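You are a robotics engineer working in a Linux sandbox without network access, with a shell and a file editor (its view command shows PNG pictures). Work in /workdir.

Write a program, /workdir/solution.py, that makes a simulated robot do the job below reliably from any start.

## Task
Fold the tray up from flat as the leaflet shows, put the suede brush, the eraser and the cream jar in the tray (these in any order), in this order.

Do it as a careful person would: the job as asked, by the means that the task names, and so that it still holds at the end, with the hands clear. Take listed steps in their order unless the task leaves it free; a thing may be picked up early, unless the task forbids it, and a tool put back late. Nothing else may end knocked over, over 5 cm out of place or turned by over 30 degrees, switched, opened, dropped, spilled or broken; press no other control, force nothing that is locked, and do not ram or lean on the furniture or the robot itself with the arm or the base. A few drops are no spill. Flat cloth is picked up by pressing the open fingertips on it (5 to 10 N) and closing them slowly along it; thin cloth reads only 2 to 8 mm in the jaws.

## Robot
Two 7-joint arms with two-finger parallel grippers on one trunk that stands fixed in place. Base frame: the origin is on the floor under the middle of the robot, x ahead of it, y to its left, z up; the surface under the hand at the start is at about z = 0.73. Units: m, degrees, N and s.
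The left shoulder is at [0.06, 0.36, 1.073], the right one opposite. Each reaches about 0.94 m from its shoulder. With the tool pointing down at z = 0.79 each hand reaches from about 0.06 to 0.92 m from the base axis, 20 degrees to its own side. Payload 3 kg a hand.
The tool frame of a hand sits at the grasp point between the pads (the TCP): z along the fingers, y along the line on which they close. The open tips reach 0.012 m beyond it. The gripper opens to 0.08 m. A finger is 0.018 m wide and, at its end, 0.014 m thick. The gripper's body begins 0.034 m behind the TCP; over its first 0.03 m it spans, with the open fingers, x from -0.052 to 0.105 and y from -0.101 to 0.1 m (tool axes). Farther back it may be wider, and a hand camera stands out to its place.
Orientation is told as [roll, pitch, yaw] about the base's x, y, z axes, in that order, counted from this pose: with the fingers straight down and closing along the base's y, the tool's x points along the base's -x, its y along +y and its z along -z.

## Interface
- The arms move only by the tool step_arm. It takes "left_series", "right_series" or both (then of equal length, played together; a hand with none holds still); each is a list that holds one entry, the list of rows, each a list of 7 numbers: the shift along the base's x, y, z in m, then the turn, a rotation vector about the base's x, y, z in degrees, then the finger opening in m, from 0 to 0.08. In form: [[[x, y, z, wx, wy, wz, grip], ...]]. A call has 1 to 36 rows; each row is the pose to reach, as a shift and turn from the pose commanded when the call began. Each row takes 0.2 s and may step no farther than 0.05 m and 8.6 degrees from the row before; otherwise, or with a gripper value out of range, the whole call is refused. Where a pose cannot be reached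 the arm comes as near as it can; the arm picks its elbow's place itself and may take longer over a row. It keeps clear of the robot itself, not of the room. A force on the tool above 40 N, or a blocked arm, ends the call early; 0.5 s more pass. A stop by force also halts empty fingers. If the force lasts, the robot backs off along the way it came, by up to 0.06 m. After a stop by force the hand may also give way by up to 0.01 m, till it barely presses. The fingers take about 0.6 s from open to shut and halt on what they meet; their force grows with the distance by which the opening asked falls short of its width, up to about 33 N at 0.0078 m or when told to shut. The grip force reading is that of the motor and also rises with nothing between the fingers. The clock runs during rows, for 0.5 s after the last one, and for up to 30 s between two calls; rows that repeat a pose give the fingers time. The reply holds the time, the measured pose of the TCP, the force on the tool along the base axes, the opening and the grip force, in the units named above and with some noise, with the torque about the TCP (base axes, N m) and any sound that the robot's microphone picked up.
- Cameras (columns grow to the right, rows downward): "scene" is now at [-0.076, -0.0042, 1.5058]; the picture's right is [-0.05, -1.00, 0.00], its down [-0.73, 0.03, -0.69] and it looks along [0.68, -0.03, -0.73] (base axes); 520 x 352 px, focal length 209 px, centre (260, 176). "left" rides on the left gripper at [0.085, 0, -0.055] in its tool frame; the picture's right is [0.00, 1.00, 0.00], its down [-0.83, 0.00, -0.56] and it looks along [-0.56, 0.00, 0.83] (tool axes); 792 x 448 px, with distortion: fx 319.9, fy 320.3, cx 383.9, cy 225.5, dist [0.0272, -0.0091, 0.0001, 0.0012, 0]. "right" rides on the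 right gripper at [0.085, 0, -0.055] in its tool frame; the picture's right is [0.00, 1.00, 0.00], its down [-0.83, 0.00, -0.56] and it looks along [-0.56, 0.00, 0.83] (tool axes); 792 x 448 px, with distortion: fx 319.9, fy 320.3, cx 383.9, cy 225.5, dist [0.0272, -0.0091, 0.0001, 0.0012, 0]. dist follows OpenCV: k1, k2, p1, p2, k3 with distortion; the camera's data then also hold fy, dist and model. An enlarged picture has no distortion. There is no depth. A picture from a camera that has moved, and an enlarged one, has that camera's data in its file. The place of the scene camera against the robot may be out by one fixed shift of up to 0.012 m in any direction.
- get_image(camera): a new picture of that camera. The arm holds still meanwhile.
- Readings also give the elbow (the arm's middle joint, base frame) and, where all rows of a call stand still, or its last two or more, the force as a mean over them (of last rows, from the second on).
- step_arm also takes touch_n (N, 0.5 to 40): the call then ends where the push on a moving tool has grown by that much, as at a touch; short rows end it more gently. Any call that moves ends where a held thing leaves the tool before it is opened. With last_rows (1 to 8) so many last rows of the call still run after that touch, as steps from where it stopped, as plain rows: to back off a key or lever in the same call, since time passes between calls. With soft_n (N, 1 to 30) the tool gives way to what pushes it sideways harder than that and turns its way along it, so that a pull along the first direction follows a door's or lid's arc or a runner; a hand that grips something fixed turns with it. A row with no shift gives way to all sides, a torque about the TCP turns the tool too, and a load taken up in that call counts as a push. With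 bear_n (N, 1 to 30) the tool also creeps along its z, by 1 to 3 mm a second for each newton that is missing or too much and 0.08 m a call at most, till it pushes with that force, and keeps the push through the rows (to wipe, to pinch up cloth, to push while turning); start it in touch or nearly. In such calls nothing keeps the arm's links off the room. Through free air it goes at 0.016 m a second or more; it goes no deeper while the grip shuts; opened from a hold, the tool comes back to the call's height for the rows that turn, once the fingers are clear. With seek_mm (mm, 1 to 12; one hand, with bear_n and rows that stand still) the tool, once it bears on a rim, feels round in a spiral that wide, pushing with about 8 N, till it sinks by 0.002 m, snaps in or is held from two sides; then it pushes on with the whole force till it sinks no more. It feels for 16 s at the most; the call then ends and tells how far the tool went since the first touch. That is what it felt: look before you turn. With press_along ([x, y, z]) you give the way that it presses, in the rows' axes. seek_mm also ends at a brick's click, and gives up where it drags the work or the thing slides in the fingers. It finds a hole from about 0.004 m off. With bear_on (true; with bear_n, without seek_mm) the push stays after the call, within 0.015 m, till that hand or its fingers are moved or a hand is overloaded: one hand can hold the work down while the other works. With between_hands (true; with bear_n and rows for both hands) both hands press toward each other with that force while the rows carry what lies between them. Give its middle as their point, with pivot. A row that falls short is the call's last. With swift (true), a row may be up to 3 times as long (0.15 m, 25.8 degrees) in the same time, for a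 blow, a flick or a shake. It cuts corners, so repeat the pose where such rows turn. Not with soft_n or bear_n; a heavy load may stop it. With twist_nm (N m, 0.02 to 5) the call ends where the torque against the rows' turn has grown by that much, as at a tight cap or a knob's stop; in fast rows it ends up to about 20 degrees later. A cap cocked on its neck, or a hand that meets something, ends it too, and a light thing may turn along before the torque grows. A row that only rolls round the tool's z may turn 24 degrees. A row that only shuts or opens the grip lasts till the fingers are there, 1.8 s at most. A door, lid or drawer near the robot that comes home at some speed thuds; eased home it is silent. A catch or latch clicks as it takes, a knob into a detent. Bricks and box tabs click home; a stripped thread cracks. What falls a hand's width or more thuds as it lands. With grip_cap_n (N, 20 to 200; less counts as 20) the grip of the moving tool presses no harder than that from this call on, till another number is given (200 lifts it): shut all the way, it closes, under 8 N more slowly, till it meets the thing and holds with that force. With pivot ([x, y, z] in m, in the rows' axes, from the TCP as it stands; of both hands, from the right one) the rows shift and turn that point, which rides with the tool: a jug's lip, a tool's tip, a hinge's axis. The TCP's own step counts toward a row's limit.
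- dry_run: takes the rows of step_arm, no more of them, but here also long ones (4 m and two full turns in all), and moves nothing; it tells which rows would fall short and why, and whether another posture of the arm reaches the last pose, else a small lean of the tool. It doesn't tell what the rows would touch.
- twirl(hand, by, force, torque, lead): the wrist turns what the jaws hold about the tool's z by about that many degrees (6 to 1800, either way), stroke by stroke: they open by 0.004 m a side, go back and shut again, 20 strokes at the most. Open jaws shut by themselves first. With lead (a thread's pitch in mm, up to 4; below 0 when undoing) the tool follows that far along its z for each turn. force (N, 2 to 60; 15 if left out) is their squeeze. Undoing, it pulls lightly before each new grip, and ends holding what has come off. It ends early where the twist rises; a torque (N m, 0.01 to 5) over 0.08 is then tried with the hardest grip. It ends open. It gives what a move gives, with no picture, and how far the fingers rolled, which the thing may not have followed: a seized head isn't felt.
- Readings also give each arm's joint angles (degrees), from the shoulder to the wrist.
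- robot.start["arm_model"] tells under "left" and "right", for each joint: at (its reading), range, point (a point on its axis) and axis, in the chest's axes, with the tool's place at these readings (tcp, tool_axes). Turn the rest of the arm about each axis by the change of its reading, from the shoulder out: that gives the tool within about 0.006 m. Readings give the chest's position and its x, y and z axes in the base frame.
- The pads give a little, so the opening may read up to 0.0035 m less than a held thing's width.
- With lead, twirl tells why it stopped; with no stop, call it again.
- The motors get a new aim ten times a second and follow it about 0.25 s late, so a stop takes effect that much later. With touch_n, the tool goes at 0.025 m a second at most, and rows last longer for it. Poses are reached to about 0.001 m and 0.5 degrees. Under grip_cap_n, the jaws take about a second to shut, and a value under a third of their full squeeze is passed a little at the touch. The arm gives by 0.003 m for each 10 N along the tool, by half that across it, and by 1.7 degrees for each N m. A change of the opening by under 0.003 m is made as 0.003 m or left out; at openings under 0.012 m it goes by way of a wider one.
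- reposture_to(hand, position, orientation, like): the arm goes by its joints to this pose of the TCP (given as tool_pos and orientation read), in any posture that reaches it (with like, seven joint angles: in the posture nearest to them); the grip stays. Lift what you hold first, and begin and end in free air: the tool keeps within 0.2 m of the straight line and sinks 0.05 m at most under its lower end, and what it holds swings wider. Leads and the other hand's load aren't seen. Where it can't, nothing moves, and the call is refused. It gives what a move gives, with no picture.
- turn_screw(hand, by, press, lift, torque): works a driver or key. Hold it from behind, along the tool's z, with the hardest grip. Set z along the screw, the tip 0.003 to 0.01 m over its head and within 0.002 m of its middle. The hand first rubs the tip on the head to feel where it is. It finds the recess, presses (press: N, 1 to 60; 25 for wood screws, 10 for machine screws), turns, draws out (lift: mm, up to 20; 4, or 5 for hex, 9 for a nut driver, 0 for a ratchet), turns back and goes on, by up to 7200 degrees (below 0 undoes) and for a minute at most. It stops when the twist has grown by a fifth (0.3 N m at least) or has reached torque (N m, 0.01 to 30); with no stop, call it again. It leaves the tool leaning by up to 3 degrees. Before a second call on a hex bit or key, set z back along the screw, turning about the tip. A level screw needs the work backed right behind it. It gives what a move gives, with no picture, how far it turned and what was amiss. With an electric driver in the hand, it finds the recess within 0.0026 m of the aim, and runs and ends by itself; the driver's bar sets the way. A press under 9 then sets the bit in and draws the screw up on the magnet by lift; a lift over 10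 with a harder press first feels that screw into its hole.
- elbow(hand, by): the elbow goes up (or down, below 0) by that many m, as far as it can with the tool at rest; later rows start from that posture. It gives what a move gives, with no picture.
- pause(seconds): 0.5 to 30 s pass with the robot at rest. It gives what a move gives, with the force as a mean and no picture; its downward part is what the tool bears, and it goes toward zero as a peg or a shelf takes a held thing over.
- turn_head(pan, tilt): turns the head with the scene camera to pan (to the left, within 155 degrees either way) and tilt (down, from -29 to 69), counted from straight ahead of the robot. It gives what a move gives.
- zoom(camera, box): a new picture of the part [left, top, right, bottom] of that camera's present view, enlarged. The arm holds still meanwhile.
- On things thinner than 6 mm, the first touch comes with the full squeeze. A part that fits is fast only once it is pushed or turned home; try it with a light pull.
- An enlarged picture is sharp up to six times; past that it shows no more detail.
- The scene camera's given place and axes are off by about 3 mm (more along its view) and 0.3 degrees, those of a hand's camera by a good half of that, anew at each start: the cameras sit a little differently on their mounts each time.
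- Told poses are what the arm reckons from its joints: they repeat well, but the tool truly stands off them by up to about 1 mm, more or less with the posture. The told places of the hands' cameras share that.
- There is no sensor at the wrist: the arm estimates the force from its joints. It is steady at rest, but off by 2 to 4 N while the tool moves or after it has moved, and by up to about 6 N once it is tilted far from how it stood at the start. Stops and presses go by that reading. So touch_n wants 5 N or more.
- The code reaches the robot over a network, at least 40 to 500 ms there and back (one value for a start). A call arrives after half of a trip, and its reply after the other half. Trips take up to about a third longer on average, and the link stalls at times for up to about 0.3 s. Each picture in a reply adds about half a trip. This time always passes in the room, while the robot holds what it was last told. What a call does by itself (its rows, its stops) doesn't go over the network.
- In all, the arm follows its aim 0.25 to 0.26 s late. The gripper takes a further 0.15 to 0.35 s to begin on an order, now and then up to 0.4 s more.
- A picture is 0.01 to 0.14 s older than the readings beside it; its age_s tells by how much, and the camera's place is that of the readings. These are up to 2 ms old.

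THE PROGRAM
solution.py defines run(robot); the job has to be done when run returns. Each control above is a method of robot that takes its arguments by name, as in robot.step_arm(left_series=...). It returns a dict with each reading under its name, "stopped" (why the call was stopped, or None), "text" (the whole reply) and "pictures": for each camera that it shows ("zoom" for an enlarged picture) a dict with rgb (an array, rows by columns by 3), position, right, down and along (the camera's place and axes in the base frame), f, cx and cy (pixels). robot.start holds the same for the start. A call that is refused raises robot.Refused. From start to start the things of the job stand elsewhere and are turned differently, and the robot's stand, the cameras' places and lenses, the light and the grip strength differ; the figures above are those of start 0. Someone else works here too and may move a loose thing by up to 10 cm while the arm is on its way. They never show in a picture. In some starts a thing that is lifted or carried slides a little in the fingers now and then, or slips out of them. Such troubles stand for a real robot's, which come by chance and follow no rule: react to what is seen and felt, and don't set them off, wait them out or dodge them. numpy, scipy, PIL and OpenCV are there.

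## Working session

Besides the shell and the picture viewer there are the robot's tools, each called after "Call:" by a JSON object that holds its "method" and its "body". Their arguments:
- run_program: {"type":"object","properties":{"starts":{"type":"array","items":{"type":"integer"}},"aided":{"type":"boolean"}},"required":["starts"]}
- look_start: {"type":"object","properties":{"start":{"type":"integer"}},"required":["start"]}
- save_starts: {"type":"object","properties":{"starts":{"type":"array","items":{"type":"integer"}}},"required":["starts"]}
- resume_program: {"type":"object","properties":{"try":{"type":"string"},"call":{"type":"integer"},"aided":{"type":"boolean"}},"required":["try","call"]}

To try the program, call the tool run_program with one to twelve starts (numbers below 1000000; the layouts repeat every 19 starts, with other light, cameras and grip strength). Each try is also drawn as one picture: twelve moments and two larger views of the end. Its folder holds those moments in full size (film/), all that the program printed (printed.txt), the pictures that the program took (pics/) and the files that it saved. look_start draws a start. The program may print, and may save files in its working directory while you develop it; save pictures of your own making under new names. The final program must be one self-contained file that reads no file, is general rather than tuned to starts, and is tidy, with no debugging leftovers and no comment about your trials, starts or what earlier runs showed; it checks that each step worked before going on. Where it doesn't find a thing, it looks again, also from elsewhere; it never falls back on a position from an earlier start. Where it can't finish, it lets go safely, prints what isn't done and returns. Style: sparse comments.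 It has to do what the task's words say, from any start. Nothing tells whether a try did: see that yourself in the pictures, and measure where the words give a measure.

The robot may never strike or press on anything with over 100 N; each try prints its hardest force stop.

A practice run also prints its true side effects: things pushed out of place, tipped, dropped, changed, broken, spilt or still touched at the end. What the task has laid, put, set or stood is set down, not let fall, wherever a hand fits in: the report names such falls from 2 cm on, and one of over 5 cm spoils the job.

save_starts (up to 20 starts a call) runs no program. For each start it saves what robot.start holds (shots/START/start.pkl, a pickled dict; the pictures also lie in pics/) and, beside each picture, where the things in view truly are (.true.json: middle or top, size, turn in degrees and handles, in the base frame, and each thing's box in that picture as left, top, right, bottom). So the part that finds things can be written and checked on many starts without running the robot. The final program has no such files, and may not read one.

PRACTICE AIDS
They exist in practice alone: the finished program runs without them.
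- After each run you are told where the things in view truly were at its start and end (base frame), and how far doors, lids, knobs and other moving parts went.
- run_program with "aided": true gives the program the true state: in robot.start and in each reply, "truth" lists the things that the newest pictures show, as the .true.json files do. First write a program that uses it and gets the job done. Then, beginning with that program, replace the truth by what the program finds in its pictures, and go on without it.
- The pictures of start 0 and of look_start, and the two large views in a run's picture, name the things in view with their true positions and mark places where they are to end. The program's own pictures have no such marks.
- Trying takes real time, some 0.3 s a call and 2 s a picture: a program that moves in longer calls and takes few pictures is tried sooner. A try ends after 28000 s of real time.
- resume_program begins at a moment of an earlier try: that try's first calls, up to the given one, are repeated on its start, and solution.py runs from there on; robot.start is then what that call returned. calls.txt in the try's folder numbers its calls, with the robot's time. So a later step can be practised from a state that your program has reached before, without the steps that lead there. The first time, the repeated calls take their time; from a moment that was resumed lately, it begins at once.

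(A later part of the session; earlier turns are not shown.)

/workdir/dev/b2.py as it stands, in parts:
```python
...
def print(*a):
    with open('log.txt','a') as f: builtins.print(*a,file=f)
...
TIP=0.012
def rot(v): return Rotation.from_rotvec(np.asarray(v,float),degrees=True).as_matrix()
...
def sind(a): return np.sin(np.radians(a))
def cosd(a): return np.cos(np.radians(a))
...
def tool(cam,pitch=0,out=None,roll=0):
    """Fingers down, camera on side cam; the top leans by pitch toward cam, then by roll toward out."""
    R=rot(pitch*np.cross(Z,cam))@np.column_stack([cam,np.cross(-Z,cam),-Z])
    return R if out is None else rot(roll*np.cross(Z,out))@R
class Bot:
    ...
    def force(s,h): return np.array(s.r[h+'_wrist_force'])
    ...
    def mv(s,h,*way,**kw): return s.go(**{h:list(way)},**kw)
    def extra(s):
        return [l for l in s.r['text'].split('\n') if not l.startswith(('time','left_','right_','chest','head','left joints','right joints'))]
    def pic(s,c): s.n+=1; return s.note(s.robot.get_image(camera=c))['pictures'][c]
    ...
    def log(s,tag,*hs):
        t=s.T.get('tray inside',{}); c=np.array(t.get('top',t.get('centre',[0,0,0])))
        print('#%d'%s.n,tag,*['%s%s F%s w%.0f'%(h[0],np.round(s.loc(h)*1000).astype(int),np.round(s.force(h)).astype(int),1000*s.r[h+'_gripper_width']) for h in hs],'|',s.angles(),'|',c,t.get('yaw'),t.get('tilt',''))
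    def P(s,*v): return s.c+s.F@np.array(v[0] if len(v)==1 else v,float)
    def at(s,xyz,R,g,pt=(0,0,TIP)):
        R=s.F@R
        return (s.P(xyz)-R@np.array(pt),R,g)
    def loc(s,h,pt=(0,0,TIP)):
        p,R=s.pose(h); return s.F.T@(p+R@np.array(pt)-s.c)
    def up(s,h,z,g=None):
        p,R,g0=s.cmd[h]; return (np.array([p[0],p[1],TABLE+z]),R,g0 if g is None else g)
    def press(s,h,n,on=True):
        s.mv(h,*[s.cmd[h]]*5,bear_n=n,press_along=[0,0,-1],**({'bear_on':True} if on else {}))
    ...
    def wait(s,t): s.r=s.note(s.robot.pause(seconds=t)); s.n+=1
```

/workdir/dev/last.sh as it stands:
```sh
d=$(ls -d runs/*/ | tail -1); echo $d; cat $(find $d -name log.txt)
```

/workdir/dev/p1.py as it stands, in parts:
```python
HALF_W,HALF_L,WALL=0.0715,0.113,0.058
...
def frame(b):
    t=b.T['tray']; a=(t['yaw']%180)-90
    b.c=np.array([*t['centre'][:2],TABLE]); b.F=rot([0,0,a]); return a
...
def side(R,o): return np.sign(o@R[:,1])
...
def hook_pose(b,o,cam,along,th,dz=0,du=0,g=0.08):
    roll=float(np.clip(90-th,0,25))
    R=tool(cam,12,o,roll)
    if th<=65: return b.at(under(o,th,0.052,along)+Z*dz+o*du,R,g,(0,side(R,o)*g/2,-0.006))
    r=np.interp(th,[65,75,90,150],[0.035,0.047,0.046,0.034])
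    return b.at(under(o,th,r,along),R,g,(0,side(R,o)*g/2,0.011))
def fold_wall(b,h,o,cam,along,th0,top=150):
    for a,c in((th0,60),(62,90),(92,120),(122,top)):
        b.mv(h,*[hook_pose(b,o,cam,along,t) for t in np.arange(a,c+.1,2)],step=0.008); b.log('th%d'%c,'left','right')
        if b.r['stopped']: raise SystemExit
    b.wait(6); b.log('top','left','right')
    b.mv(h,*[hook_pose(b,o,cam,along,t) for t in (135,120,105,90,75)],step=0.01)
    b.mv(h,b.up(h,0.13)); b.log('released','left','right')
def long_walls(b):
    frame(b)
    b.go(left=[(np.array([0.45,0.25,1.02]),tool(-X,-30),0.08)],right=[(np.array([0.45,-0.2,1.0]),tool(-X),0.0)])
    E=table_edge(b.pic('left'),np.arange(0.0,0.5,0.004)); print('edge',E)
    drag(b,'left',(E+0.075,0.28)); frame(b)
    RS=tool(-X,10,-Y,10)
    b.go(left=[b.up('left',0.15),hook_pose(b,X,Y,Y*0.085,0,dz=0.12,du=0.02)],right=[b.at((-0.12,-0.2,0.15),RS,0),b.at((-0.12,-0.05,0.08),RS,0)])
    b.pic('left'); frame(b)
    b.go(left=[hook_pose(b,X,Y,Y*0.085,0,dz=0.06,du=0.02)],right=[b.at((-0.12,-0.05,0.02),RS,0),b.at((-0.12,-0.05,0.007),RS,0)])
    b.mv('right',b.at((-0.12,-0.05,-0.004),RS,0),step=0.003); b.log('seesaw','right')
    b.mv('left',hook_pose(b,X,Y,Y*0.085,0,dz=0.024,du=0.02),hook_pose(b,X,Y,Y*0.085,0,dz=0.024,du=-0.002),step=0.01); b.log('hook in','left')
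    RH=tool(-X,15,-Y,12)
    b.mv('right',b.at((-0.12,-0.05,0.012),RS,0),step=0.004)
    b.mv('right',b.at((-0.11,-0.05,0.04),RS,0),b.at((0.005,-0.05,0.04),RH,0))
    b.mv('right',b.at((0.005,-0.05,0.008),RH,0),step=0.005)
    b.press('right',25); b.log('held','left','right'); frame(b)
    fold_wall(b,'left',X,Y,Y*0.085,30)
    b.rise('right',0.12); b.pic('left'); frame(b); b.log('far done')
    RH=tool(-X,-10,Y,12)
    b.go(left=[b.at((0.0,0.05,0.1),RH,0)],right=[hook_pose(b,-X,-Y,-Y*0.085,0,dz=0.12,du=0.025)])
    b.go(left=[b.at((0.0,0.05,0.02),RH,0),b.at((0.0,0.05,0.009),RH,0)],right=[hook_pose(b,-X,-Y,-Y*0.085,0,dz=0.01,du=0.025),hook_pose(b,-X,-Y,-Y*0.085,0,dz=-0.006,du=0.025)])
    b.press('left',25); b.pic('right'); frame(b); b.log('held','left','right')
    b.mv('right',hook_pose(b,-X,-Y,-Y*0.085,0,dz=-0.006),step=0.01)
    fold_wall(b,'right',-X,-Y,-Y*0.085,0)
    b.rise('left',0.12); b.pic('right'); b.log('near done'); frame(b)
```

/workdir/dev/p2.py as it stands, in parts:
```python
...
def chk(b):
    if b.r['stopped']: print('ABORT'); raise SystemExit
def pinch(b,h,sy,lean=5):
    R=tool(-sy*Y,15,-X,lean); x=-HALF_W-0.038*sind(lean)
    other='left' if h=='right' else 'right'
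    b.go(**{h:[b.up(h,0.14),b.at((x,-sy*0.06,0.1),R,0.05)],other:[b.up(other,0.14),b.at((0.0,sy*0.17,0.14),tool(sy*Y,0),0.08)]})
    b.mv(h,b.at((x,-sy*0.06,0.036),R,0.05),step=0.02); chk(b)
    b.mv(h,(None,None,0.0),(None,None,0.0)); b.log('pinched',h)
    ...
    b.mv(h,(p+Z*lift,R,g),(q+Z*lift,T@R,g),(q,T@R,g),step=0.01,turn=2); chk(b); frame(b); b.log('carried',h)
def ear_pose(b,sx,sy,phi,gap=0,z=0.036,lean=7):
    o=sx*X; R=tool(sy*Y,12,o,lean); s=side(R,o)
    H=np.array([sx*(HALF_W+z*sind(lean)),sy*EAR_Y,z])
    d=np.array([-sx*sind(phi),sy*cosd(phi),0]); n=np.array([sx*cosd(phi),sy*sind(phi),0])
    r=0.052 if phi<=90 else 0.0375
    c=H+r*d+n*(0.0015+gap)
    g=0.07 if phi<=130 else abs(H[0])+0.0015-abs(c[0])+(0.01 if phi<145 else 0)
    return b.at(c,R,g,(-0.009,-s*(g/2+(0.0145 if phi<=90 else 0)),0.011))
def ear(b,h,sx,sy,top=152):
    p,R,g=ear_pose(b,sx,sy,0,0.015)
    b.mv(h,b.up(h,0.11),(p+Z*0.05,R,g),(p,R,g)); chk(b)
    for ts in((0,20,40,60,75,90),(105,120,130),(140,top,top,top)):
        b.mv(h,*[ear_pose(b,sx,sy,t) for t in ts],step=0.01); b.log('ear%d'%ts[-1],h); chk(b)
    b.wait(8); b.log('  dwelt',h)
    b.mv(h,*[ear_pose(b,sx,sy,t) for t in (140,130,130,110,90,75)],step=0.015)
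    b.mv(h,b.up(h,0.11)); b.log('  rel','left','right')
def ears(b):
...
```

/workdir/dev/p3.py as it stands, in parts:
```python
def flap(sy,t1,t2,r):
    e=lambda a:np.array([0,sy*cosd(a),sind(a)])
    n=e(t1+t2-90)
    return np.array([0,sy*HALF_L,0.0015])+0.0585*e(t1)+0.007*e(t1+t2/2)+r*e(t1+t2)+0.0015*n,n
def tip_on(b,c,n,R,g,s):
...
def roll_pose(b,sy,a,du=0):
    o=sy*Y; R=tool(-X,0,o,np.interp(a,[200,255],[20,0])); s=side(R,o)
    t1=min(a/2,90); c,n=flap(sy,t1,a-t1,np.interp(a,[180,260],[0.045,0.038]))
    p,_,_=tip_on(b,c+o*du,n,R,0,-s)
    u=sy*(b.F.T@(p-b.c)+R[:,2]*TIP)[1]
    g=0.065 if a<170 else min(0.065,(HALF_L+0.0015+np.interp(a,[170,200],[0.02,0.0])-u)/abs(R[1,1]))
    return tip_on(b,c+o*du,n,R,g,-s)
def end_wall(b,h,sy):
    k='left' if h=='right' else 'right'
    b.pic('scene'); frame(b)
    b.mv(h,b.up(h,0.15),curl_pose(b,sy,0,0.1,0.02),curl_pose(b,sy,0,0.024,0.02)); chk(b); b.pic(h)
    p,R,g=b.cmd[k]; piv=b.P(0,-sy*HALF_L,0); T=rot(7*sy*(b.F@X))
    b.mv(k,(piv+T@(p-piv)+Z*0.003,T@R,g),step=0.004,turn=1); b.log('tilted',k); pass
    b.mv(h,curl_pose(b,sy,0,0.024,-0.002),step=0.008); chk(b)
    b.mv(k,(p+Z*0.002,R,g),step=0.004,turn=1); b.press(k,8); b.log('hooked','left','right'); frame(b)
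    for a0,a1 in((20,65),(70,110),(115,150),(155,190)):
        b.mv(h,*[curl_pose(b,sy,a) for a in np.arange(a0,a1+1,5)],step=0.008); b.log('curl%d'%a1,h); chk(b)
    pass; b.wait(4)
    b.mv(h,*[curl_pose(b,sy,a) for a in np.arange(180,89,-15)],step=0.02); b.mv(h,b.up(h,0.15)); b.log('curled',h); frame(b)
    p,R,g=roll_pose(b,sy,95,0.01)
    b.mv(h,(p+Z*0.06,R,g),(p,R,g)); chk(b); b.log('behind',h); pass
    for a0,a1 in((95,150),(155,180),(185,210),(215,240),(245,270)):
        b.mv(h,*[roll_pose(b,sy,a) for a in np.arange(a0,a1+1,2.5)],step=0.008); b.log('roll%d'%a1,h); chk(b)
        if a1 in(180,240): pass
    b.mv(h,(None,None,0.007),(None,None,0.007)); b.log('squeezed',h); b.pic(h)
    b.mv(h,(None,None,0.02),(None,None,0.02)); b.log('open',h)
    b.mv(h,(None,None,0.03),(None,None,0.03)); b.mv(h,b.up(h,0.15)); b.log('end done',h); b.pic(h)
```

View /workdir/dev/t.png

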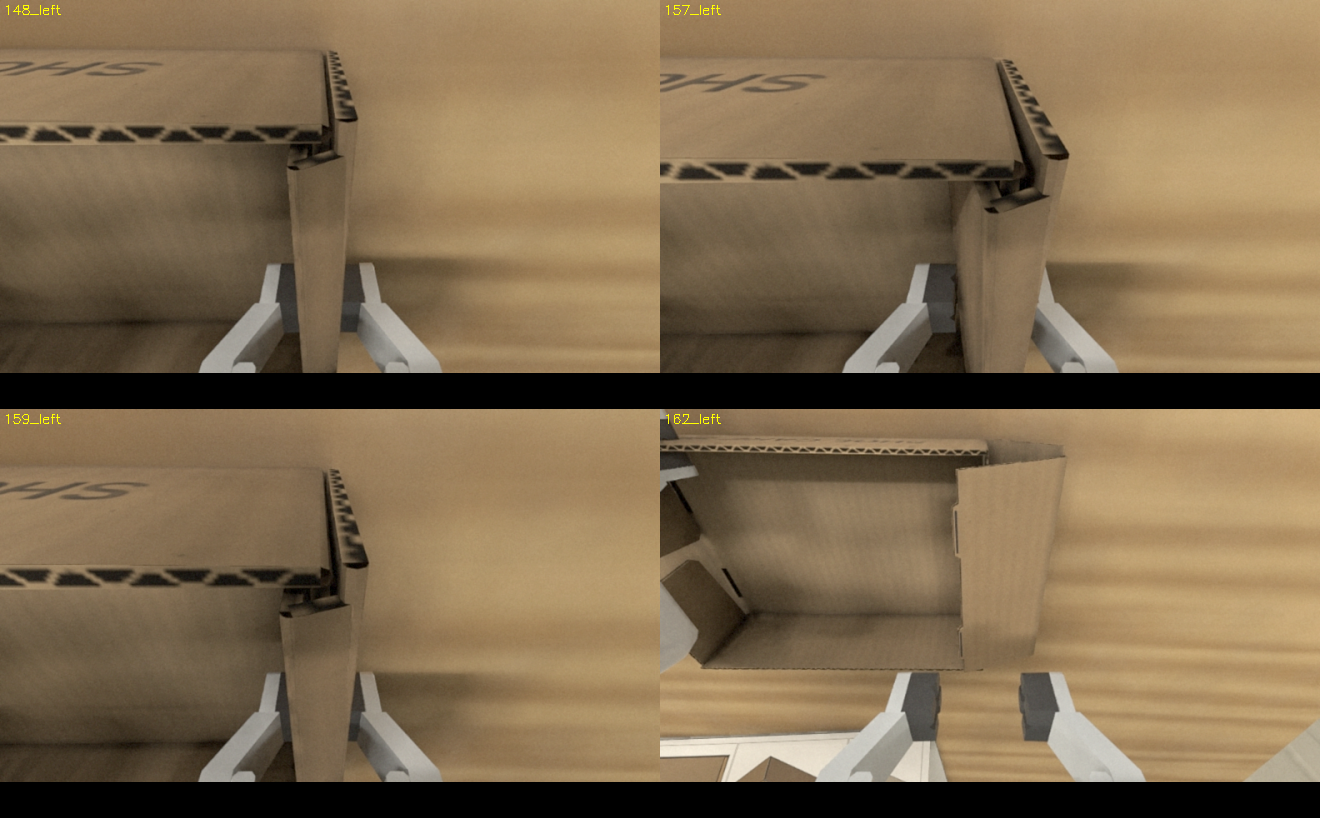

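```bash
cd /workdir
python3 - <<'E'
s=open('dev/p1.py').read()
a=s.index('def fold_wall'); b=s.index('def long_walls')
s=s[:a]+'''def fold_wall(b,h,o,cam,along,th0,top=156):
    for a,c in((th0,60),(62,90),(92,120),(122,140),(142,top)):
        b.mv(h,*[hook_pose(b,o,cam,along,t) for t in np.arange(a,c+.1,2)],step=0.008); b.log('th%d'%c,'left','right'); frame(b)
        if b.r['stopped']: raise SystemExit
    for k in range(4):
        if b.T['tray back wall' if o[0]>0 else 'tray front wall']['now']>148.5 or b.force(h)[2]>25: break
        top+=3; b.mv(h,hook_pose(b,o,cam,along,top),hook_pose(b,o,cam,along,top)); b.log('more%d'%top,h)
    b.wait(7); b.log('top','left','right')
    b.mv(h,*[hook_pose(b,o,cam,along,t) for t in (135,120,105,90,80)],step=0.01)
    b.mv(h,b.up(h,0.13)); b.log('released','left','right')
'''+s[b:]
s=s.replace("b.press('right',25)","b.press('right',16)").replace("b.press('left',25)","b.press('left',16)").replace("[0.035,0.047,0.046,0.034]","[0.035,0.047,0.046,0.038]")
open('dev/p1.py','w').write(s)
s=open('dev/p2.py').read()
s=s.replace("def pinch(b,h,sy,lean=5)","def pinch(b,h,sy,lean=0)").replace("z=0.036,lean=7","z=0.036,lean=0")
s=s.replace("g=0.07 if phi<=130 else abs(H[0])+0.0015-abs(c[0])+(0.01 if phi<145 else 0)","g=0.07 if phi<=90 else abs(H[0])+0.0015-abs(c[0])+np.interp(phi,[105,130],[0.012,0.001])")
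s=s.replace("p,R,g=ear_pose(b,sx,sy,0,0.015)","p,R,g=ear_pose(b,sx,sy,-35,0.012)").replace("((0,20,40,60,75,90),","((-20,0,20,40,60,75,90),").replace("(140,130,130,110,90,75)","(140,130,120,105,90,75)")
s=s.replace("b.log('ear%d'%ts[-1],h); chk(b)","chk(b)")
open('dev/p2.py','w').write(s)
s=open('dev/p3.py').read()
s=s.replace("def flap(sy,t1,t2,r):","def flap(sy,t1,t2,r,lead=0.5):").replace("0.007*e(t1+t2/2)","0.007*e(t1+min(90,t2*lead))")
s=s.replace("c,n=flap(sy,t1,a-t1,np.interp(a,[180,260],[0.045,0.038]))","c,n=flap(sy,t1,a-t1,np.interp(a,[110,150,200,260],[0.04,0.027,0.027,0.034]),0.75)")
s=s.replace("for a0,a1 in((20,65),(70,110),(115,150),(155,190)):","for a0,a1 in((20,65),(70,110),(115,150),(155,165)):").replace("np.arange(180,89,-15)","np.arange(150,89,-15)")
open('dev/p3.py','w').write(s)
E
cat > dev/x1.py <<'E'
def run(robot):
    b=Bot(robot); long_walls(b); ears(b); end_wall(b,'left',1)
E
cat dev/b2.py dev/p1.py dev/p2.py dev/p3.py dev/x1.py > solution.py
```

```text
(no output)
```

Call:
{"method": "run_program", "body": {"starts": [5], "aided": true}}

```text
start 5: the program ran to its end; ended at 286 s after 120 calls; force stops 0; side effects: care tray front is still touched; picture: runs/029_start5/film.png
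truly, at the start (base frame, m): tray middle [0.503, 0.199, 0.731], turned -93.0 degrees; suede brush middle [0.565, -0.139, 0.755], turned -157.0 degrees; tray inside top [0.507, 0.198, 0.733], turned -93.0 degrees; eraser middle [0.591, -0.215, 0.75], turned -168.0 degrees; cream jar middle [0.619, -0.297, 0.76], turned -161.0 degrees; small black work board middle [0.589, -0.21, 0.735], turned -161.0 degrees; tray left back ear middle [0.61, 0.335, 0.731], turned to 0.0 degrees (shut 90.0, open 0.0); tray back wall middle [0.603, 0.193, 0.731], turned to 0.0 degrees (shut 90.0, open 0.0); tray left outer wall middle [0.511, 0.341, 0.731], turned to 0.0 degrees (shut 90.0, open 0.0); tray left wall top middle [0.513, 0.373, 0.731], turned to 0.0 degrees (shut 90.0, open 0.0); tray left inner wall middle [0.515, 0.405, 0.731], turned to 0.0 degrees (shut 90.0, open 0.0); tray left front ear middle [0.412, 0.346, 0.731], turned to 0.0 degrees (shut 90.0, open 0.0); tray leaflet middle [0.853, 0.121, 0.863], turned -86.0 degrees; tray front wall middle [0.402, 0.204, 0.731], turned to 0.0 degrees (shut 90.0, open 0.0); tray right back ear middle [0.594, 0.051, 0.731], turned to 0.0 degrees (shut 90.0, open 0.0); tray right outer wall middle [0.495, 0.056, 0.731], turned to 0.0 degrees (shut 90.0, open 0.0)
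truly, at the end (base frame, m): tray middle [0.483, 0.282, 0.732], turned -90.0 degrees; suede brush middle [0.565, -0.139, 0.755], turned -157.0 degrees; tray inside top [0.487, 0.282, 0.733], turned -90.0 degrees; eraser middle [0.591, -0.215, 0.75], turned -168.0 degrees; cream jar middle [0.619, -0.297, 0.76], turned -161.0 degrees; tray right front ear middle [0.444, 0.172, 0.759], turned to 90.2 degrees (shut 90.0, open 0.0); tray front wall middle [0.411, 0.282, 0.761], turned to 89.9 degrees (shut 90.0, open 0.0); tray left inner wall middle [0.483, 0.406, 0.8], turned to 33.8 degrees (shut 90.0, open 0.0); tray left wall top middle [0.482, 0.43, 0.78], turned to 58.0 degrees (shut 90.0, open 0.0); tray right outer wall middle [0.484, 0.14, 0.732], turned to 0.6 degrees (shut 90.0, open 0.0); tray right back ear middle [0.524, 0.172, 0.76], turned to 88.0 degrees (shut 90.0, open 0.0); tray left back ear middle [0.523, 0.393, 0.76], turned to 88.8 degrees (shut 90.0, open 0.0); tray left front ear middle [0.443, 0.392, 0.759], turned to 89.4 degrees (shut 90.0, open 0.0); tray left outer wall middle [0.482, 0.414, 0.754], turned to 51.9 degrees (shut 90.0, open 0.0); tray back wall middle [0.555, 0.283, 0.761], turned to 88.4 degrees (shut 90.0, open 0.0); tray right inner wall middle [0.484, 0.076, 0.733], turned to -0.0 degrees (shut 90.0, open 0.0)
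truly, parts that move: tray left back ear turns from 90 (shut) to 0 (open) degrees: 0 at the start, -70.2 to 154.4 on the way, 88.8 at the end; tray back wall turns from 90 (shut) to 0 (open) degrees: 0 at the start, 0 to 158.3 on the way, 88.4 at the end; tray left outer wall turns from 90 (shut) to 0 (open) degrees: 0 at the start, 0 to 90.5 on the way, 51.9 at the end; tray left wall top turns from 90 (shut) to 0 (open) degrees: 0 at the start, 0 to 99.9 on the way, 58 at the end; tray left inner wall turns from 90 (shut) to 0 (open) degrees: 0 at the start, 0 to 60.7 on the way, 33.8 at the end; tray left front ear turns from 90 (shut) to 0 (open) degrees: 0 at the start, -63.7 to 153.5 on the way, 89.4 at the end; tray front wall turns from 90 (shut) to 0 (open) degrees: 0 at the start, -0.8 to 156.4 on the way, 89.9 at the end; tray right back ear turns from 90 (shut) to 0 (open) degrees: 0 at the start, -70.2 to 149.8 on the way, 88 at the end
```

```bash
cd /workdir && sh dev/last.sh | cut -c1-200
```

```text
runs/029_start5/
edge 0.3770000000000001
#6 dragged l[-36  79  48] F[ 0  0 -1] w80 |  | [0.463 0.256 0.733] -91.0 
#10 dragged l[12 24 48] F[-2  1  0] w80 |  | [0.458 0.271 0.733] -90.0 
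#14 seesaw r[-120  -51   -3] F[1 0 1] w0 | fw=-0.8 | [0.456 0.271 0.747] -90.0 
#15 hook in l[78 82 26] F[-3  1  0] w80 | fw=-0.8 | [0.456 0.27  0.747] -90.0 
#19 held l[77 82 25] F[-4  1 -4] w80 r[  5 -50  10] F[ 0  0 15] w0 | bw=11.7 fw=-0.8 rbe=3.4 row=4.2 | [0.456 0.27  0.741] -90.0 
#20 th60 l[57 83 46] F[ 2  1 -3] w80 r[  6 -47   9] F[-1  2 15] w0 | bw=47.2 fw=-0.8 row=2.7 | [0.452 0.272 0.738] -89.0 
#21 th90 l[36 85 49] F[4 0 0] w80 r[  7 -48   6] F[-4  0 17] w0 | bw=80.6 fw=-0.8 rbe=-1.5 rfe=-2.1 row=0.9 | [0.449 0.273 0.733] -87.0 
#22 th120 l[14 85 41] F[ 2 -2  3] w80 r[  9 -50   6] F[-4  1 16] w0 | bw=114.0 fw=-0.8 rbe=-1.4 rfe=-2.1 row=0.9 | [0.449 0.273 0.733] -87.0 
#23 th140 l[ 5 85 31] F[ 2 -3  5] w80 r[  9 -50   6] F[-4  2 16] w0 | bw=134.4 fw=-0.8 rbe=-1.4 rfe=-2.1 row=0.9 | [0.449 0.273 0.733] -87.0 
#24 th156 l[ 2 85 25] F[ 1 -2 15] w80 r[  9 -50   6] F[-4  2 16] w0 | bw=142.1 fw=-0.8 lbe=-14.4 rbe=-14.4 rfe=-2.1 row=0.7 | [0.449 0.273 0.733] -87.0 
#25 more159 l[ 2 85 24] F[ 0 -3 18] w80 | bw=144.0 fw=-0.8 lbe=-20.1 rbe=-20.1 rfe=-2.1 row=0.7 | [0.449 0.273 0.733] -87.0 
#26 more162 l[ 1 85 23] F[ 1 -3 19] w80 | bw=146.1 fw=-0.8 lbe=-26.0 rbe=-26.0 rfe=-2.1 row=0.7 | [0.449 0.273 0.733] -87.0 
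#27 more165 l[ 0 85 22] F[ 0 -3 21] w80 | bw=147.5 fw=-0.8 lbe=-29.4 rbe=-29.4 rfe=-2.1 row=0.7 | [0.449 0.273 0.733] -87.0 
#28 more168 l[ 0 85 20] F[-1 -4 23] w80 | bw=150.2 fw=-0.8 lbe=-39.5 rbe=-39.5 rfe=-2.1 row=0.7 | [0.449 0.273 0.733] -87.0 
#29 top l[-2 85 16] F[-2 -2 14] w80 r[  9 -50   6] F[-3  2 16] w0 | bw=158.3 fw=-0.8 lbe=-70.2 rbe=-70.2 rfe=-2.1 row=0.7 | [0.449 0.273 0.733] -87.0 
#31 released l[ 41  86 119] F[-2 -2 -4] w80 r[  9 -50   6] F[-1  2 16] w0 | bw=94.1 fw=-0.8 lbe=-38.6 rbe=-38.6 rfe=-2.1 row=0.7 | [0.449 0.273 0.733] -87.0 
#33 far done | bw=94.0 fw=-0.8 lbe=-38.6 rbe=-38.6 rfe=-1.6 row=0.7 | [0.45  0.271 0.733] -87.0 
#37 held l[ 0 50  5] F[-8 -1 17] w0 r[-105  -82   -5] F[2 2 1] w80 | bw=94.0 fw=-0.8 lbe=-38.6 rbe=-38.6 rfe=-1.6 row=0.7 | [0.45  0.271 0.733] -87.0 
#39 th60 l[ 4 50  8] F[ 0 -1 17] w0 r[-56 -81  46] F[-1  0 -4] w80 | bw=94.0 fw=44.7 lbe=-38.6 low=2.8 rbe=-38.6 rfe=-1.6 row=0.6 | [0.456 0.271 0.739] -85.0 
#40 th90 l[ 0 50  5] F[ 2 -1 15] w0 r[-34 -85  50] F[-5 -2  3] w80 | bw=93.8 fw=75.6 lbe=-38.6 low=0.6 rbe=-38.6 rfe=-1.5 | [0.463 0.272 0.733] -80.0 
#41 th120 l[-3 51  5] F[ 2 -1 15] w0 r[-12 -84  41] F[-4 -1  4] w80 | bw=93.6 fw=102.3 lbe=-38.5 rbe=-38.5 rfe=-1.3 | [0.469 0.273 0.733] -76.0 
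#42 th140 l[-5 51  5] F[ 2 -1 16] w0 r[ -2 -84  32] F[-2  0  5] w80 | bw=93.5 fw=125.5 lbe=-38.5 rbe=-38.4 rfe=-1.2 | [0.473 0.274 0.733] -72.0 
#43 th156 l[-6 52  5] F[ 2  0 16] w0 r[  1 -83  26] F[-8 -3 12] w80 | bw=93.5 fw=142.7 lbe=-38.5 lfe=-16.7 rbe=-38.4 rfe=-16.7 | [0.475 0.275 0.733] -71.0 
#44 more159 r[  1 -82  24] F[-10  -2  14] w80 | bw=93.5 fw=145.7 lbe=-38.5 lfe=-24.6 rbe=-38.4 rfe=-24.6 | [0.476 0.275 0.733] -70.0 
#45 more162 r[  2 -82  23] F[-10  -2  15] w80 | bw=93.5 fw=147.9 lbe=-38.5 lfe=-30.9 rbe=-38.4 rfe=-30.9 | [0.476 0.275 0.733] -70.0 
#46 more165 r[  3 -82  21] F[-9 -1 14] w80 | bw=93.5 fw=151.0 lbe=-38.5 lfe=-43.0 rbe=-38.4 rfe=-43.0 | [0.476 0.275 0.733] -70.0 
#47 top l[-7 53  5] F[ 2  0 16] w0 r[  5 -82  19] F[-5  2  9] w80 | bw=92.9 fw=156.4 lbe=-38.5 lfe=-63.7 rbe=-38.4 rfe=-63.7 | [0.476 0.275 0.733] -70.0 
#49 released l[-7 53  5] F[ 1  0 17] w0 r[-42 -85 118] F[2 2 0] w80 | bw=92.9 fw=92.8 lbe=-38.5 lfe=-34.2 rbe=-38.4 rfe=-34.2 | [0.476 0.275 0.733] -70.0 
#51 near done | bw=92.9 fw=92.7 lbe=-38.5 lfe=-34.2 rbe=-38.4 rfe=-34.2 | [0.474 0.275 0.733] -70.0 
#54 pinched l[-71  60  36] F[ 0 -2  0] w3 | bw=92.8 fw=90.2 lbe=-38.5 lfe=-34.1 rbe=-38.4 rfe=-34.2 | [0.474 0.275 0.733] -70.0 
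#55 carried l[-71  59  37] F[-1 -1  0] w3 | bw=92.8 fw=89.9 lbe=-38.4 lfe=-34.1 rbe=-38.4 rfe=-34.2 | [0.485 0.281 0.733] -90.0 
#62   dwelt r[ 64 -86  34] F[ 1 -1  0] w22 | bw=89.8 fw=90.2 lbe=-38.4 lfe=-34.1 rbe=149.8 rfe=-34.2 | [0.486 0.282 0.733] -90.0 
#64   rel l[-71  60  36] F[-2 -1  9] w3 r[  71 -134   99] F[2 1 0] w70 | bw=89.7 fw=90.3 lbe=-38.4 lfe=-34.1 rbe=88.2 rfe=-34.2 | [0.485 0.281 0.733] -90.0 
#69   dwelt r[-62 -86  34] F[2 0 1] w22 | bw=89.7 fw=90.0 lbe=-38.4 lfe=-34.1 rbe=88.1 rfe=152.4 | [0.486 0.282 0.733] -89.0 
#71   rel l[-72  60  36] F[-1  0  7] w3 r[ -71 -134   98] F[0 1 1] w70 | bw=89.7 fw=89.9 lbe=-38.4 lfe=-34.1 rbe=88.1 rfe=90.4 | [0.486 0.282 0.733] -90.0 
#77 pinched r[-71 -59  37] F[ 2  0 -1] w3 | bw=89.7 fw=90.0 lbe=-38.4 lfe=-34.1 rbe=88.1 rfe=90.3 | [0.486 0.281 0.733] -90.0 
#84   dwelt l[63 86 33] F[-3  1 -2] w22 | bw=89.3 fw=90.1 lbe=151.2 lfe=-34.1 rbe=88.1 rfe=90.3 | [0.487 0.282 0.733] -90.0 
#86   rel l[ 70 133  98] F[-2 -1 -3] w70 r[-71 -59  37] F[1 1 8] w3 | bw=88.4 fw=90.1 lbe=88.8 lfe=-34.1 rbe=88.1 rfe=90.3 | [0.487 0.282 0.733] -90.0 
#91   dwelt l[-63  86  33] F[ 1  0 -1] w22 | bw=88.4 fw=89.8 lbe=88.7 lfe=153.2 rbe=88.1 rfe=90.3 | [0.488 0.281 0.733] -90.0 
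#93   rel l[-71 133  98] F[-1 -1 -1] w70 r[-71 -59  37] F[1 0 9] w3 | bw=88.4 fw=89.9 lbe=88.7 lfe=91.0 rbe=88.1 rfe=90.3 | [0.487 0.281 0.733] -90.0 
#94 ears done | bw=88.4 fw=89.9 lbe=88.7 lfe=91.0 rbe=88.1 rfe=90.3 | [0.487 0.281 0.733] -90.0 
#98 tilted r[-72 -64  42] F[1 2 3] w3 | bw=88.4 fw=90.1 lbe=88.7 lfe=91.0 rbe=88.1 rfe=90.2 row=6.2 | [0.486 0.28  0.745] -90.0 
#101 hooked l[  0 187  22] F[-2 -2 -2] w70 r[-72 -58  36] F[ 0 -3  7] w3 | bw=88.4 fw=90.4 lbe=88.7 lfe=91.0 liw=3.3 low=8.4 lwt=4.0 rbe=88.0 rfe=90.2 row=0.9 | [0.487 0.282 0.733] -90.0 
#102 curl65 l[  0 150  82] F[-2 -1 -3] w70 | bw=88.4 fw=90.9 lbe=88.7 lfe=91.0 liw=7.0 low=40.9 lwt=8.0 rbe=88.0 rfe=90.2 row=0.9 | [0.487 0.281 0.734] -90.0 
#103 curl110 l[  0 104 113] F[ 0 -1  0] w63 | bw=88.4 fw=90.9 lbe=88.7 lfe=91.0 liw=5.9 low=74.5 lwt=6.8 rbe=88.0 rfe=90.2 row=0.9 | [0.487 0.281 0.734] -90.0 
#104 curl150 l[ 0 67 96] F[-3  1  3] w35 | bw=88.4 fw=90.0 lbe=90.1 lfe=91.0 liw=13.4 low=90.5 lwt=32.9 rbe=88.0 rfe=90.2 row=0.9 | [0.487 0.281 0.733] -90.0 
#105 curl165 l[ 0 58 83] F[-2  2  2] w24 | bw=88.4 fw=90.0 lbe=90.1 lfe=91.0 liw=12.4 low=90.5 lwt=54.8 rbe=88.0 rfe=90.2 row=0.9 | [0.487 0.281 0.733] -90.0 
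#108 curled l[  0 127 139] F[-1 -1 -1] w70 | bw=88.4 fw=90.0 lbe=88.8 lfe=91.0 liw=1.5 low=50.5 lwt=29.9 rbe=88.0 rfe=90.2 row=0.9 | [0.487 0.281 0.733] -90.0 
#109 behind l[  1 206  80] F[-2  0  2] w65 | bw=88.4 fw=90.0 lbe=88.8 lfe=91.0 liw=7.8 low=34.0 lwt=50.3 rbe=88.0 rfe=90.2 row=0.9 | [0.487 0.281 0.733] -90.0 
#110 roll150 l[  1 139  67] F[-2 -1  0] w65 | bw=88.4 fw=90.0 lbe=88.8 lfe=91.0 liw=10.0 low=55.2 lwt=84.4 rbe=88.0 rfe=90.2 row=0.9 | [0.487 0.281 0.733] -90.0 
#111 roll180 l[  0 107  57] F[-1 -2  2] w44 | bw=88.4 fw=90.0 lbe=88.8 lfe=91.0 liw=7.9 low=76.6 lwt=89.3 rbe=88.0 rfe=90.2 row=0.9 | [0.487 0.282 0.733] -90.0 
#112 roll210 l[  0 101  48] F[-1  1  2] w32 | bw=88.4 fw=90.0 lbe=90.0 lfe=90.8 liw=9.4 low=90.4 lwt=99.2 rbe=88.0 rfe=90.2 row=0.9 | [0.487 0.282 0.733] -90.0 
#113 roll240 l[  1 103  38] F[-2  2  6] w25 | bw=88.4 fw=90.1 lbe=90.0 lfe=90.1 liw=40.8 low=90.4 lwt=99.9 rbe=88.0 rfe=90.2 row=0.9 | [0.487 0.281 0.733] -90.0 
#114 roll270 l[  1 107  34] F[-6 -6 17] w18 | bw=88.4 fw=90.0 lbe=89.6 lfe=89.6 liw=60.5 low=89.7 lwt=98.6 rbe=88.0 rfe=90.2 row=0.9 | [0.487 0.281 0.733] -90.0 
#115 squeezed l[  1 107  34] F[-6 -5 19] w18 | bw=88.4 fw=89.9 lbe=89.6 lfe=89.6 liw=60.7 low=89.6 lwt=98.6 rbe=88.0 rfe=90.2 row=0.9 | [0.487 0.281 0.733] -90.0 
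#117 open l[  1 107  34] F[-3 -1  0] w21 | bw=88.4 fw=90.0 lbe=89.5 lfe=89.6 liw=59.4 low=88.9 lwt=96.8 rbe=88.0 rfe=90.2 row=0.8 | [0.487 0.282 0.733] -90.0 
#119 end done l[ -1 109 138] F[-1  1 -2] w30 | bw=88.4 fw=90.0 lbe=88.8 lfe=89.4 liw=33.8 low=51.9 lwt=58.0 rbe=88.0 rfe=90.2 row=0.6 | [0.487 0.282 0.733] -90.0 
```

```bash
cd /workdir
sed -n 105,112p runs/029_start5/calls.txt; cat > dev/p3.py <<'E'
def flap(sy,a,r):
    e=lambda a:np.array([0,sy*cosd(a),sind(a)])
    t1=np.interp(a,[0,20,65,110,150],[0,10,40,66,90]); t2=min(a-t1-5*(a>20),95)
    n=e(a-90)
    return np.array([0,sy*HALF_L,0.0015])+0.0585*e(t1)+0.007*e(t1+t2)+r*e(a)+0.0015*n,n
def tip_on(b,c,n,R,g,s):
    return b.at(c+n*0.007*abs(n@R[:,1]),R,g,(0,s*(g/2+0.007),TIP))
def curl_pose(b,sy,a,dz=0,du=0):
    o=sy*Y; R=tool(-X,0,o,np.interp(a,[110,170],[25,12])); s=side(R,o); g=np.interp(a,[100,170],[0.07,0.02])
    if a<=65: return b.at(flap(sy,a,0.0505)[0]+Z*dz+o*du,R,g,(0,s*g/2,-0.006))
    return tip_on(b,*flap(sy,a,np.interp(a,[65,90,150],[0.033,0.04,0.043])),R,g,s)
def roll_pose(b,sy,a,du=0):
    o=sy*Y; R=tool(-X,0,o,np.interp(a,[195,235],[20,0])); s=side(R,o)
    c,n=flap(sy,a,0.044)
    p,_,_=tip_on(b,c+o*du,n,R,0,-s)
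    u=sy*(b.F.T@(p-b.c)+R[:,2]*TIP)[1]
    g=0.065 if a<170 else min(0.065,(HALF_L+0.0015+np.interp(a,[170,200],[0.02,0.0])-u)/abs(R[1,1]))
    return tip_on(b,c+o*du,n,R,g,-s)
def end_wall(b,h,sy):
    k='left' if h=='right' else 'right'
    b.pic('scene'); frame(b)
    b.mv(h,b.up(h,0.15),curl_pose(b,sy,0,0.1,0.02),curl_pose(b,sy,0,0.024,0.02)); chk(b); b.pic(h)
    p,R,g=b.cmd[k]; piv=b.P(0,-sy*HALF_L,0); T=rot(7*sy*(b.F@X))
    b.mv(k,(piv+T@(p-piv)+Z*0.003,T@R,g),step=0.004,turn=1); b.log('tilted',k)
    b.mv(h,curl_pose(b,sy,0,0.024,-0.002),step=0.008); chk(b)
    b.mv(k,(p+Z*0.002,R,g),step=0.004,turn=1); b.press(k,8); b.log('hooked','left','right'); frame(b)
    for a0,a1 in((20,110),(115,150),(155,190)):
        b.mv(h,*[curl_pose(b,sy,a) for a in np.arange(a0,a1+1,5)],step=0.008); b.log('curl%d'%a1,h); chk(b)
    b.wait(4)
    b.mv(h,*[curl_pose(b,sy,a) for a in np.arange(180,89,-15)],step=0.02); b.mv(h,b.up(h,0.15)); b.log('curled',h); frame(b)
    p,R,g=roll_pose(b,sy,90,0.015)
    b.mv(h,(p+Z*0.06,R,g),(p,R,g)); chk(b); b.log('behind',h)
    for a0,a1 in((90,150),(155,190),(195,215),(220,238)):
        b.mv(h,*[roll_pose(b,sy,a) for a in np.arange(a0,a1+1,2.5)],step=0.008); b.log('roll%d'%a1,h); chk(b)
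    z=b.loc(h)[2]; R=tool(-X)
    for g in(0.026,0.022,0.018,0.014,0.01,0.007):
        w=b.at((0,sy*(HALF_L+0.0015-max(g,0.01)/2),z),R,g)
        b.mv(h,w,w); b.log('close%.3f'%g,h); print('    ',b.r[h+'_grasp_force'],b.extra())
    b.pic(h)
    b.mv(h,(None,None,0.02),(None,None,0.02)); b.log('open',h)
    b.mv(h,(None,None,0.03),(None,None,0.03)); b.mv(h,b.up(h,0.15)); b.log('end done',h); b.pic(h)
E
cat > dev/x1.py <<'E'
def run(robot):
    b=Bot(robot); b.cmd['right'][2]=0
    end_wall(b,'left',1)
E
cat dev/b2.py dev/p1.py dev/p2.py dev/p3.py dev/x1.py > solution.py
```

```text
105 251.8 s step_arm
106 256.5 s pause
107 258.3 s step_arm
108 259.3 s step_arm
109 260.9 s step_arm
110 266.5 s step_arm
111 269.6 s step_arm
112 272.6 s step_arm
```

Call:
{"method": "resume_program", "body": {"try": "029_start5", "call": 93, "aided": true}}

```text
start 5: the program ran to its end; ended at 295 s after 30 calls; force stops 0; side effects: care tray front is still touched; picture: runs/030_start5/film.png
truly, at the start (base frame, m): tray middle [0.503, 0.199, 0.731], turned -93.0 degrees; suede brush middle [0.565, -0.139, 0.755], turned -157.0 degrees; tray inside top [0.507, 0.198, 0.733], turned -93.0 degrees; eraser middle [0.591, -0.215, 0.75], turned -168.0 degrees; cream jar middle [0.619, -0.297, 0.76], turned -161.0 degrees; small black work board middle [0.589, -0.21, 0.735], turned -161.0 degrees; tray left back ear middle [0.61, 0.335, 0.731], turned to 0.0 degrees (shut 90.0, open 0.0); tray back wall middle [0.603, 0.193, 0.731], turned to 0.0 degrees (shut 90.0, open 0.0); tray left outer wall middle [0.511, 0.341, 0.731], turned to 0.0 degrees (shut 90.0, open 0.0); tray left wall top middle [0.513, 0.373, 0.731], turned to 0.0 degrees (shut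 90.0, open 0.0); tray left inner wall middle [0.515, 0.405, 0.731], turned to 0.0 degrees (shut 90.0, open 0.0); tray left front ear middle [0.412, 0.346, 0.731], turned to 0.0 degrees (shut 90.0, open 0.0); tray leaflet middle [0.853, 0.121, 0.863], turned -86.0 degrees; tray front wall middle [0.402, 0.204, 0.731], turned to 0.0 degrees (shut 90.0, open 0.0); tray right back ear middle [0.594, 0.051, 0.731], turned to 0.0 degrees (shut 90.0, open 0.0); tray right outer wall middle [0.495, 0.056, 0.731], turned to 0.0 degrees (shut 90.0, open 0.0)
truly, at the end (base frame, m): tray middle [0.483, 0.282, 0.732], turned -90.0 degrees; suede brush middle [0.565, -0.139, 0.755], turned -157.0 degrees; tray inside top [0.487, 0.282, 0.733], turned -90.0 degrees; eraser middle [0.591, -0.215, 0.75], turned -168.0 degrees; cream jar middle [0.619, -0.297, 0.76], turned -161.0 degrees; tray right front ear middle [0.444, 0.172, 0.759], turned to 90.2 degrees (shut 90.0, open 0.0); tray front wall middle [0.412, 0.282, 0.761], turned to 89.9 degrees (shut 90.0, open 0.0); tray left inner wall middle [0.483, 0.404, 0.797], turned to 42.4 degrees (shut 90.0, open 0.0); tray left wall top middle [0.483, 0.43, 0.78], turned to 58.3 degrees (shut 90.0, open 0.0); tray right outer wall middle [0.484, 0.14, 0.732], turned to 0.6 degrees (shut 90.0, open 0.0); tray right back ear middle [0.524, 0.172, 0.76], turned to 88.0 degrees (shut 90.0, open 0.0); tray left back ear middle [0.523, 0.393, 0.76], turned to 88.8 degrees (shut 90.0, open 0.0); tray left front ear middle [0.443, 0.392, 0.759], turned to 89.4 degrees (shut 90.0, open 0.0); tray left outer wall middle [0.483, 0.414, 0.754], turned to 51.8 degrees (shut 90.0, open 0.0); tray back wall middle [0.555, 0.283, 0.761], turned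 to 88.5 degrees (shut 90.0, open 0.0); tray right inner wall middle [0.484, 0.076, 0.732], turned to -0.0 degrees (shut 90.0, open 0.0)
truly, parts that move: tray left back ear turns from 90 (shut) to 0 (open) degrees: 0 at the start, -70.2 to 154.4 on the way, 88.8 at the end; tray back wall turns from 90 (shut) to 0 (open) degrees: 0 at the start, 0 to 158.3 on the way, 88.5 at the end; tray left outer wall turns from 90 (shut) to 0 (open) degrees: 0 at the start, 0 to 90.5 on the way, 51.8 at the end; tray left wall top turns from 90 (shut) to 0 (open) degrees: 0 at the start, 0 to 99.7 on the way, 58.3 at the end; tray left inner wall turns from 90 (shut) to 0 (open) degrees: 0 at the start, 0 to 77.4 on the way, 42.4 at the end; tray left front ear turns from 90 (shut) to 0 (open) degrees: 0 at the start, -63.7 to 153.5 on the way, 89.4 at the end; tray front wall turns from 90 (shut) to 0 (open) degrees: 0 at the start, -0.8 to 156.4 on the way, 89.9 at the end; tray right back ear turns from 90 (shut) to 0 (open) degrees: 0 at the start, -70.2 to 149.8 on the way, 88 at the end
```

```bash
cd /workdir && sh dev/last.sh | sed 's/rbe=[0-9.]* rfe=[0-9.]* //' | cut -c1-200
```

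```text
runs/030_start5/
#4 tilted r[-72 -64  42] F[1 2 4] w3 | bw=88.4 fw=90.2 lbe=88.7 lfe=91.0 row=6.5 | [0.487 0.281 0.733] -90.0 
#7 hooked l[ -1 188  22] F[-2 -2 -2] w70 r[-72 -59  36] F[ 2 -3  8] w3 | bw=88.4 fw=90.3 lbe=88.7 lfe=91.0 liw=3.2 low=8.3 lwt=3.8 row=0.9 | [0.487 0.281 0.733] -90.0 
#8 curl110 l[ -1  93 119] F[-1  2 -1] w63 | bw=88.4 fw=91.0 lbe=88.9 lfe=91.0 liw=6.0 low=81.5 lwt=6.8 row=0.9 | [0.487 0.281 0.733] -90.0 
#9 curl150 l[-1 49 95] F[-4  1  2] w35 | bw=88.4 fw=90.0 lbe=90.1 lfe=91.0 liw=13.4 low=90.5 lwt=46.6 row=0.9 | [0.487 0.281 0.733] -90.0 
#10 curl190 l[-1 47 61] F[ 0 -2  3] w20 | bw=88.4 fw=90.0 lbe=89.5 lfe=91.0 liw=10.8 low=88.4 lwt=89.7 row=0.9 | [0.487 0.281 0.733] -90.0 
#13 curled l[ -1 117 139] F[-1 -1  0] w70 | bw=88.4 fw=90.0 lbe=88.8 lfe=91.0 liw=1.4 low=39.3 lwt=51.0 row=0.9 | [0.487 0.281 0.733] -90.0 
#14 behind l[  0 208  87] F[ 0 -1 -1] w64 | bw=88.4 fw=90.0 lbe=88.8 lfe=91.0 liw=1.4 low=39.3 lwt=50.9 row=0.9 | [0.487 0.281 0.733] -90.0 
#15 roll150 l[  0 107  75] F[-3 -1  1] w64 | bw=88.4 fw=90.0 lbe=88.8 lfe=91.0 liw=4.8 low=73.5 lwt=75.5 row=0.9 | [0.487 0.281 0.733] -90.0 
#16 roll190 l[ 0 97 47] F[-2  3  6] w57 | bw=88.5 fw=90.0 lbe=89.7 lfe=91.9 liw=16.1 low=78.3 lwt=90.7 row=0.9 | [0.487 0.281 0.733] -90.0 
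#17 roll215 l[ 1 94 36] F[-1  1  2] w42 | bw=88.5 fw=90.1 lbe=90.3 lfe=90.7 liw=21.2 low=90.4 lwt=99.7 row=0.9 | [0.487 0.281 0.733] -90.0 
  (left) stopped in row 8 (left hand): the held thing left the tool; the commanded pose is now the measured one
#19 roll238 l[ 0 99 27] F[-1  0  0] w32 | bw=88.5 fw=90.2 lbe=89.6 lfe=89.6 liw=47.7 low=89.9 lwt=98.3 row=0.8 | [0.487 0.281 0.733] -90.0 
#20 close0.026 l[  0 102  27] F[-2  0  0] w26 | bw=88.5 fw=90.2 lbe=90.0 lfe=90.1 liw=54.4 low=90.4 lwt=99.1 row=0.8 | [0.487 0.281 0.733] -90.0 
     3.0 []
#21 close0.022 l[  0 104  27] F[-3  0 -1] w23 | bw=88.5 fw=90.2 lbe=89.9 lfe=89.9 liw=58.9 low=90.3 lwt=99.2 row=0.8 | [0.487 0.281 0.733] -90.0 
     2.5 []
#22 close0.018 l[  0 105  27] F[-3  0 -1] w21 | bw=88.5 fw=90.1 lbe=89.6 lfe=89.6 liw=61.8 low=89.3 lwt=98.0 row=0.8 | [0.487 0.281 0.733] -90.0 
     17.5 []
#23 close0.014 l[  0 107  27] F[-3 -2 -1] w20 | bw=88.5 fw=89.9 lbe=89.6 lfe=89.6 liw=67.8 low=89.0 lwt=93.9 row=0.8 | [0.487 0.281 0.733] -90.0 
     22.8 []
#24 close0.010 l[  0 108  28] F[-2 -5 -2] w19 | bw=88.5 fw=89.8 lbe=89.6 lfe=89.6 liw=73.6 low=89.0 lwt=89.8 row=0.8 | [0.487 0.281 0.733] -90.0 
     33.5 []
#25 close0.007 l[  0 108  28] F[-2 -4 -1] w18 | bw=88.5 fw=89.7 lbe=89.6 lfe=89.6 liw=75.7 low=89.2 lwt=88.2 row=0.8 | [0.487 0.281 0.733] -90.0 
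     32.5 []
#27 open l[  0 108  28] F[-2 -2 -2] w20 | bw=88.5 fw=89.8 lbe=89.5 lfe=89.6 liw=77.4 low=88.8 lwt=86.0 row=0.8 | [0.487 0.283 0.733] -90.0 
#29 end done l[  0 110 137] F[-3 -2 -1] w30 | bw=88.5 fw=89.9 lbe=88.8 lfe=89.4 liw=42.4 low=51.8 lwt=58.3 row=0.6 | [0.487 0.282 0.733] -90.0 
```

```bash
cd /workdir && python3 - <<'E'
s=open('dev/p3.py').read()
s=s.replace("np.interp(a,[195,235],[20,0])); s=side(R,o)","roll); s=side(R,o)").replace("def roll_pose(b,sy,a,du=0):\n","def roll_pose(b,sy,a,du=0):\n    roll=np.interp(a,[190,238],[20,-12])\n")
s=s.replace("-u)/abs(R[1,1]))","-u)/abs(R[1,1])+0.018*max(0,sind(-roll)))")
a=s.index("    z=b.loc(h)[2]; R=tool(-X)"); b=s.index("    b.pic(h)\n    b.mv(h,(None,None,0.02)")
s=s[:a]+'''    for g,roll in((0.029,-12),(0.025,-11),(0.021,-8),(0.017,-5),(0.013,-2),(0.01,0),(0.007,0)):
        R=tool(-X,0,sy*Y,roll); w=b.at((0,sy*(HALF_L+0.0015),0.045),R,g,(0,side(R,sy*Y)*max(g,0.01)/2,-0.006))
        b.mv(h,w,w); b.log('close%.3f'%g,h); print('    ',b.r[h+'_grasp_force'],b.extra())
'''+s[b:]
open('dev/p3.py','w').write(s)
E
cat dev/b2.py dev/p1.py dev/p2.py dev/p3.py dev/x1.py > solution.py
```

```text
(no output)
```

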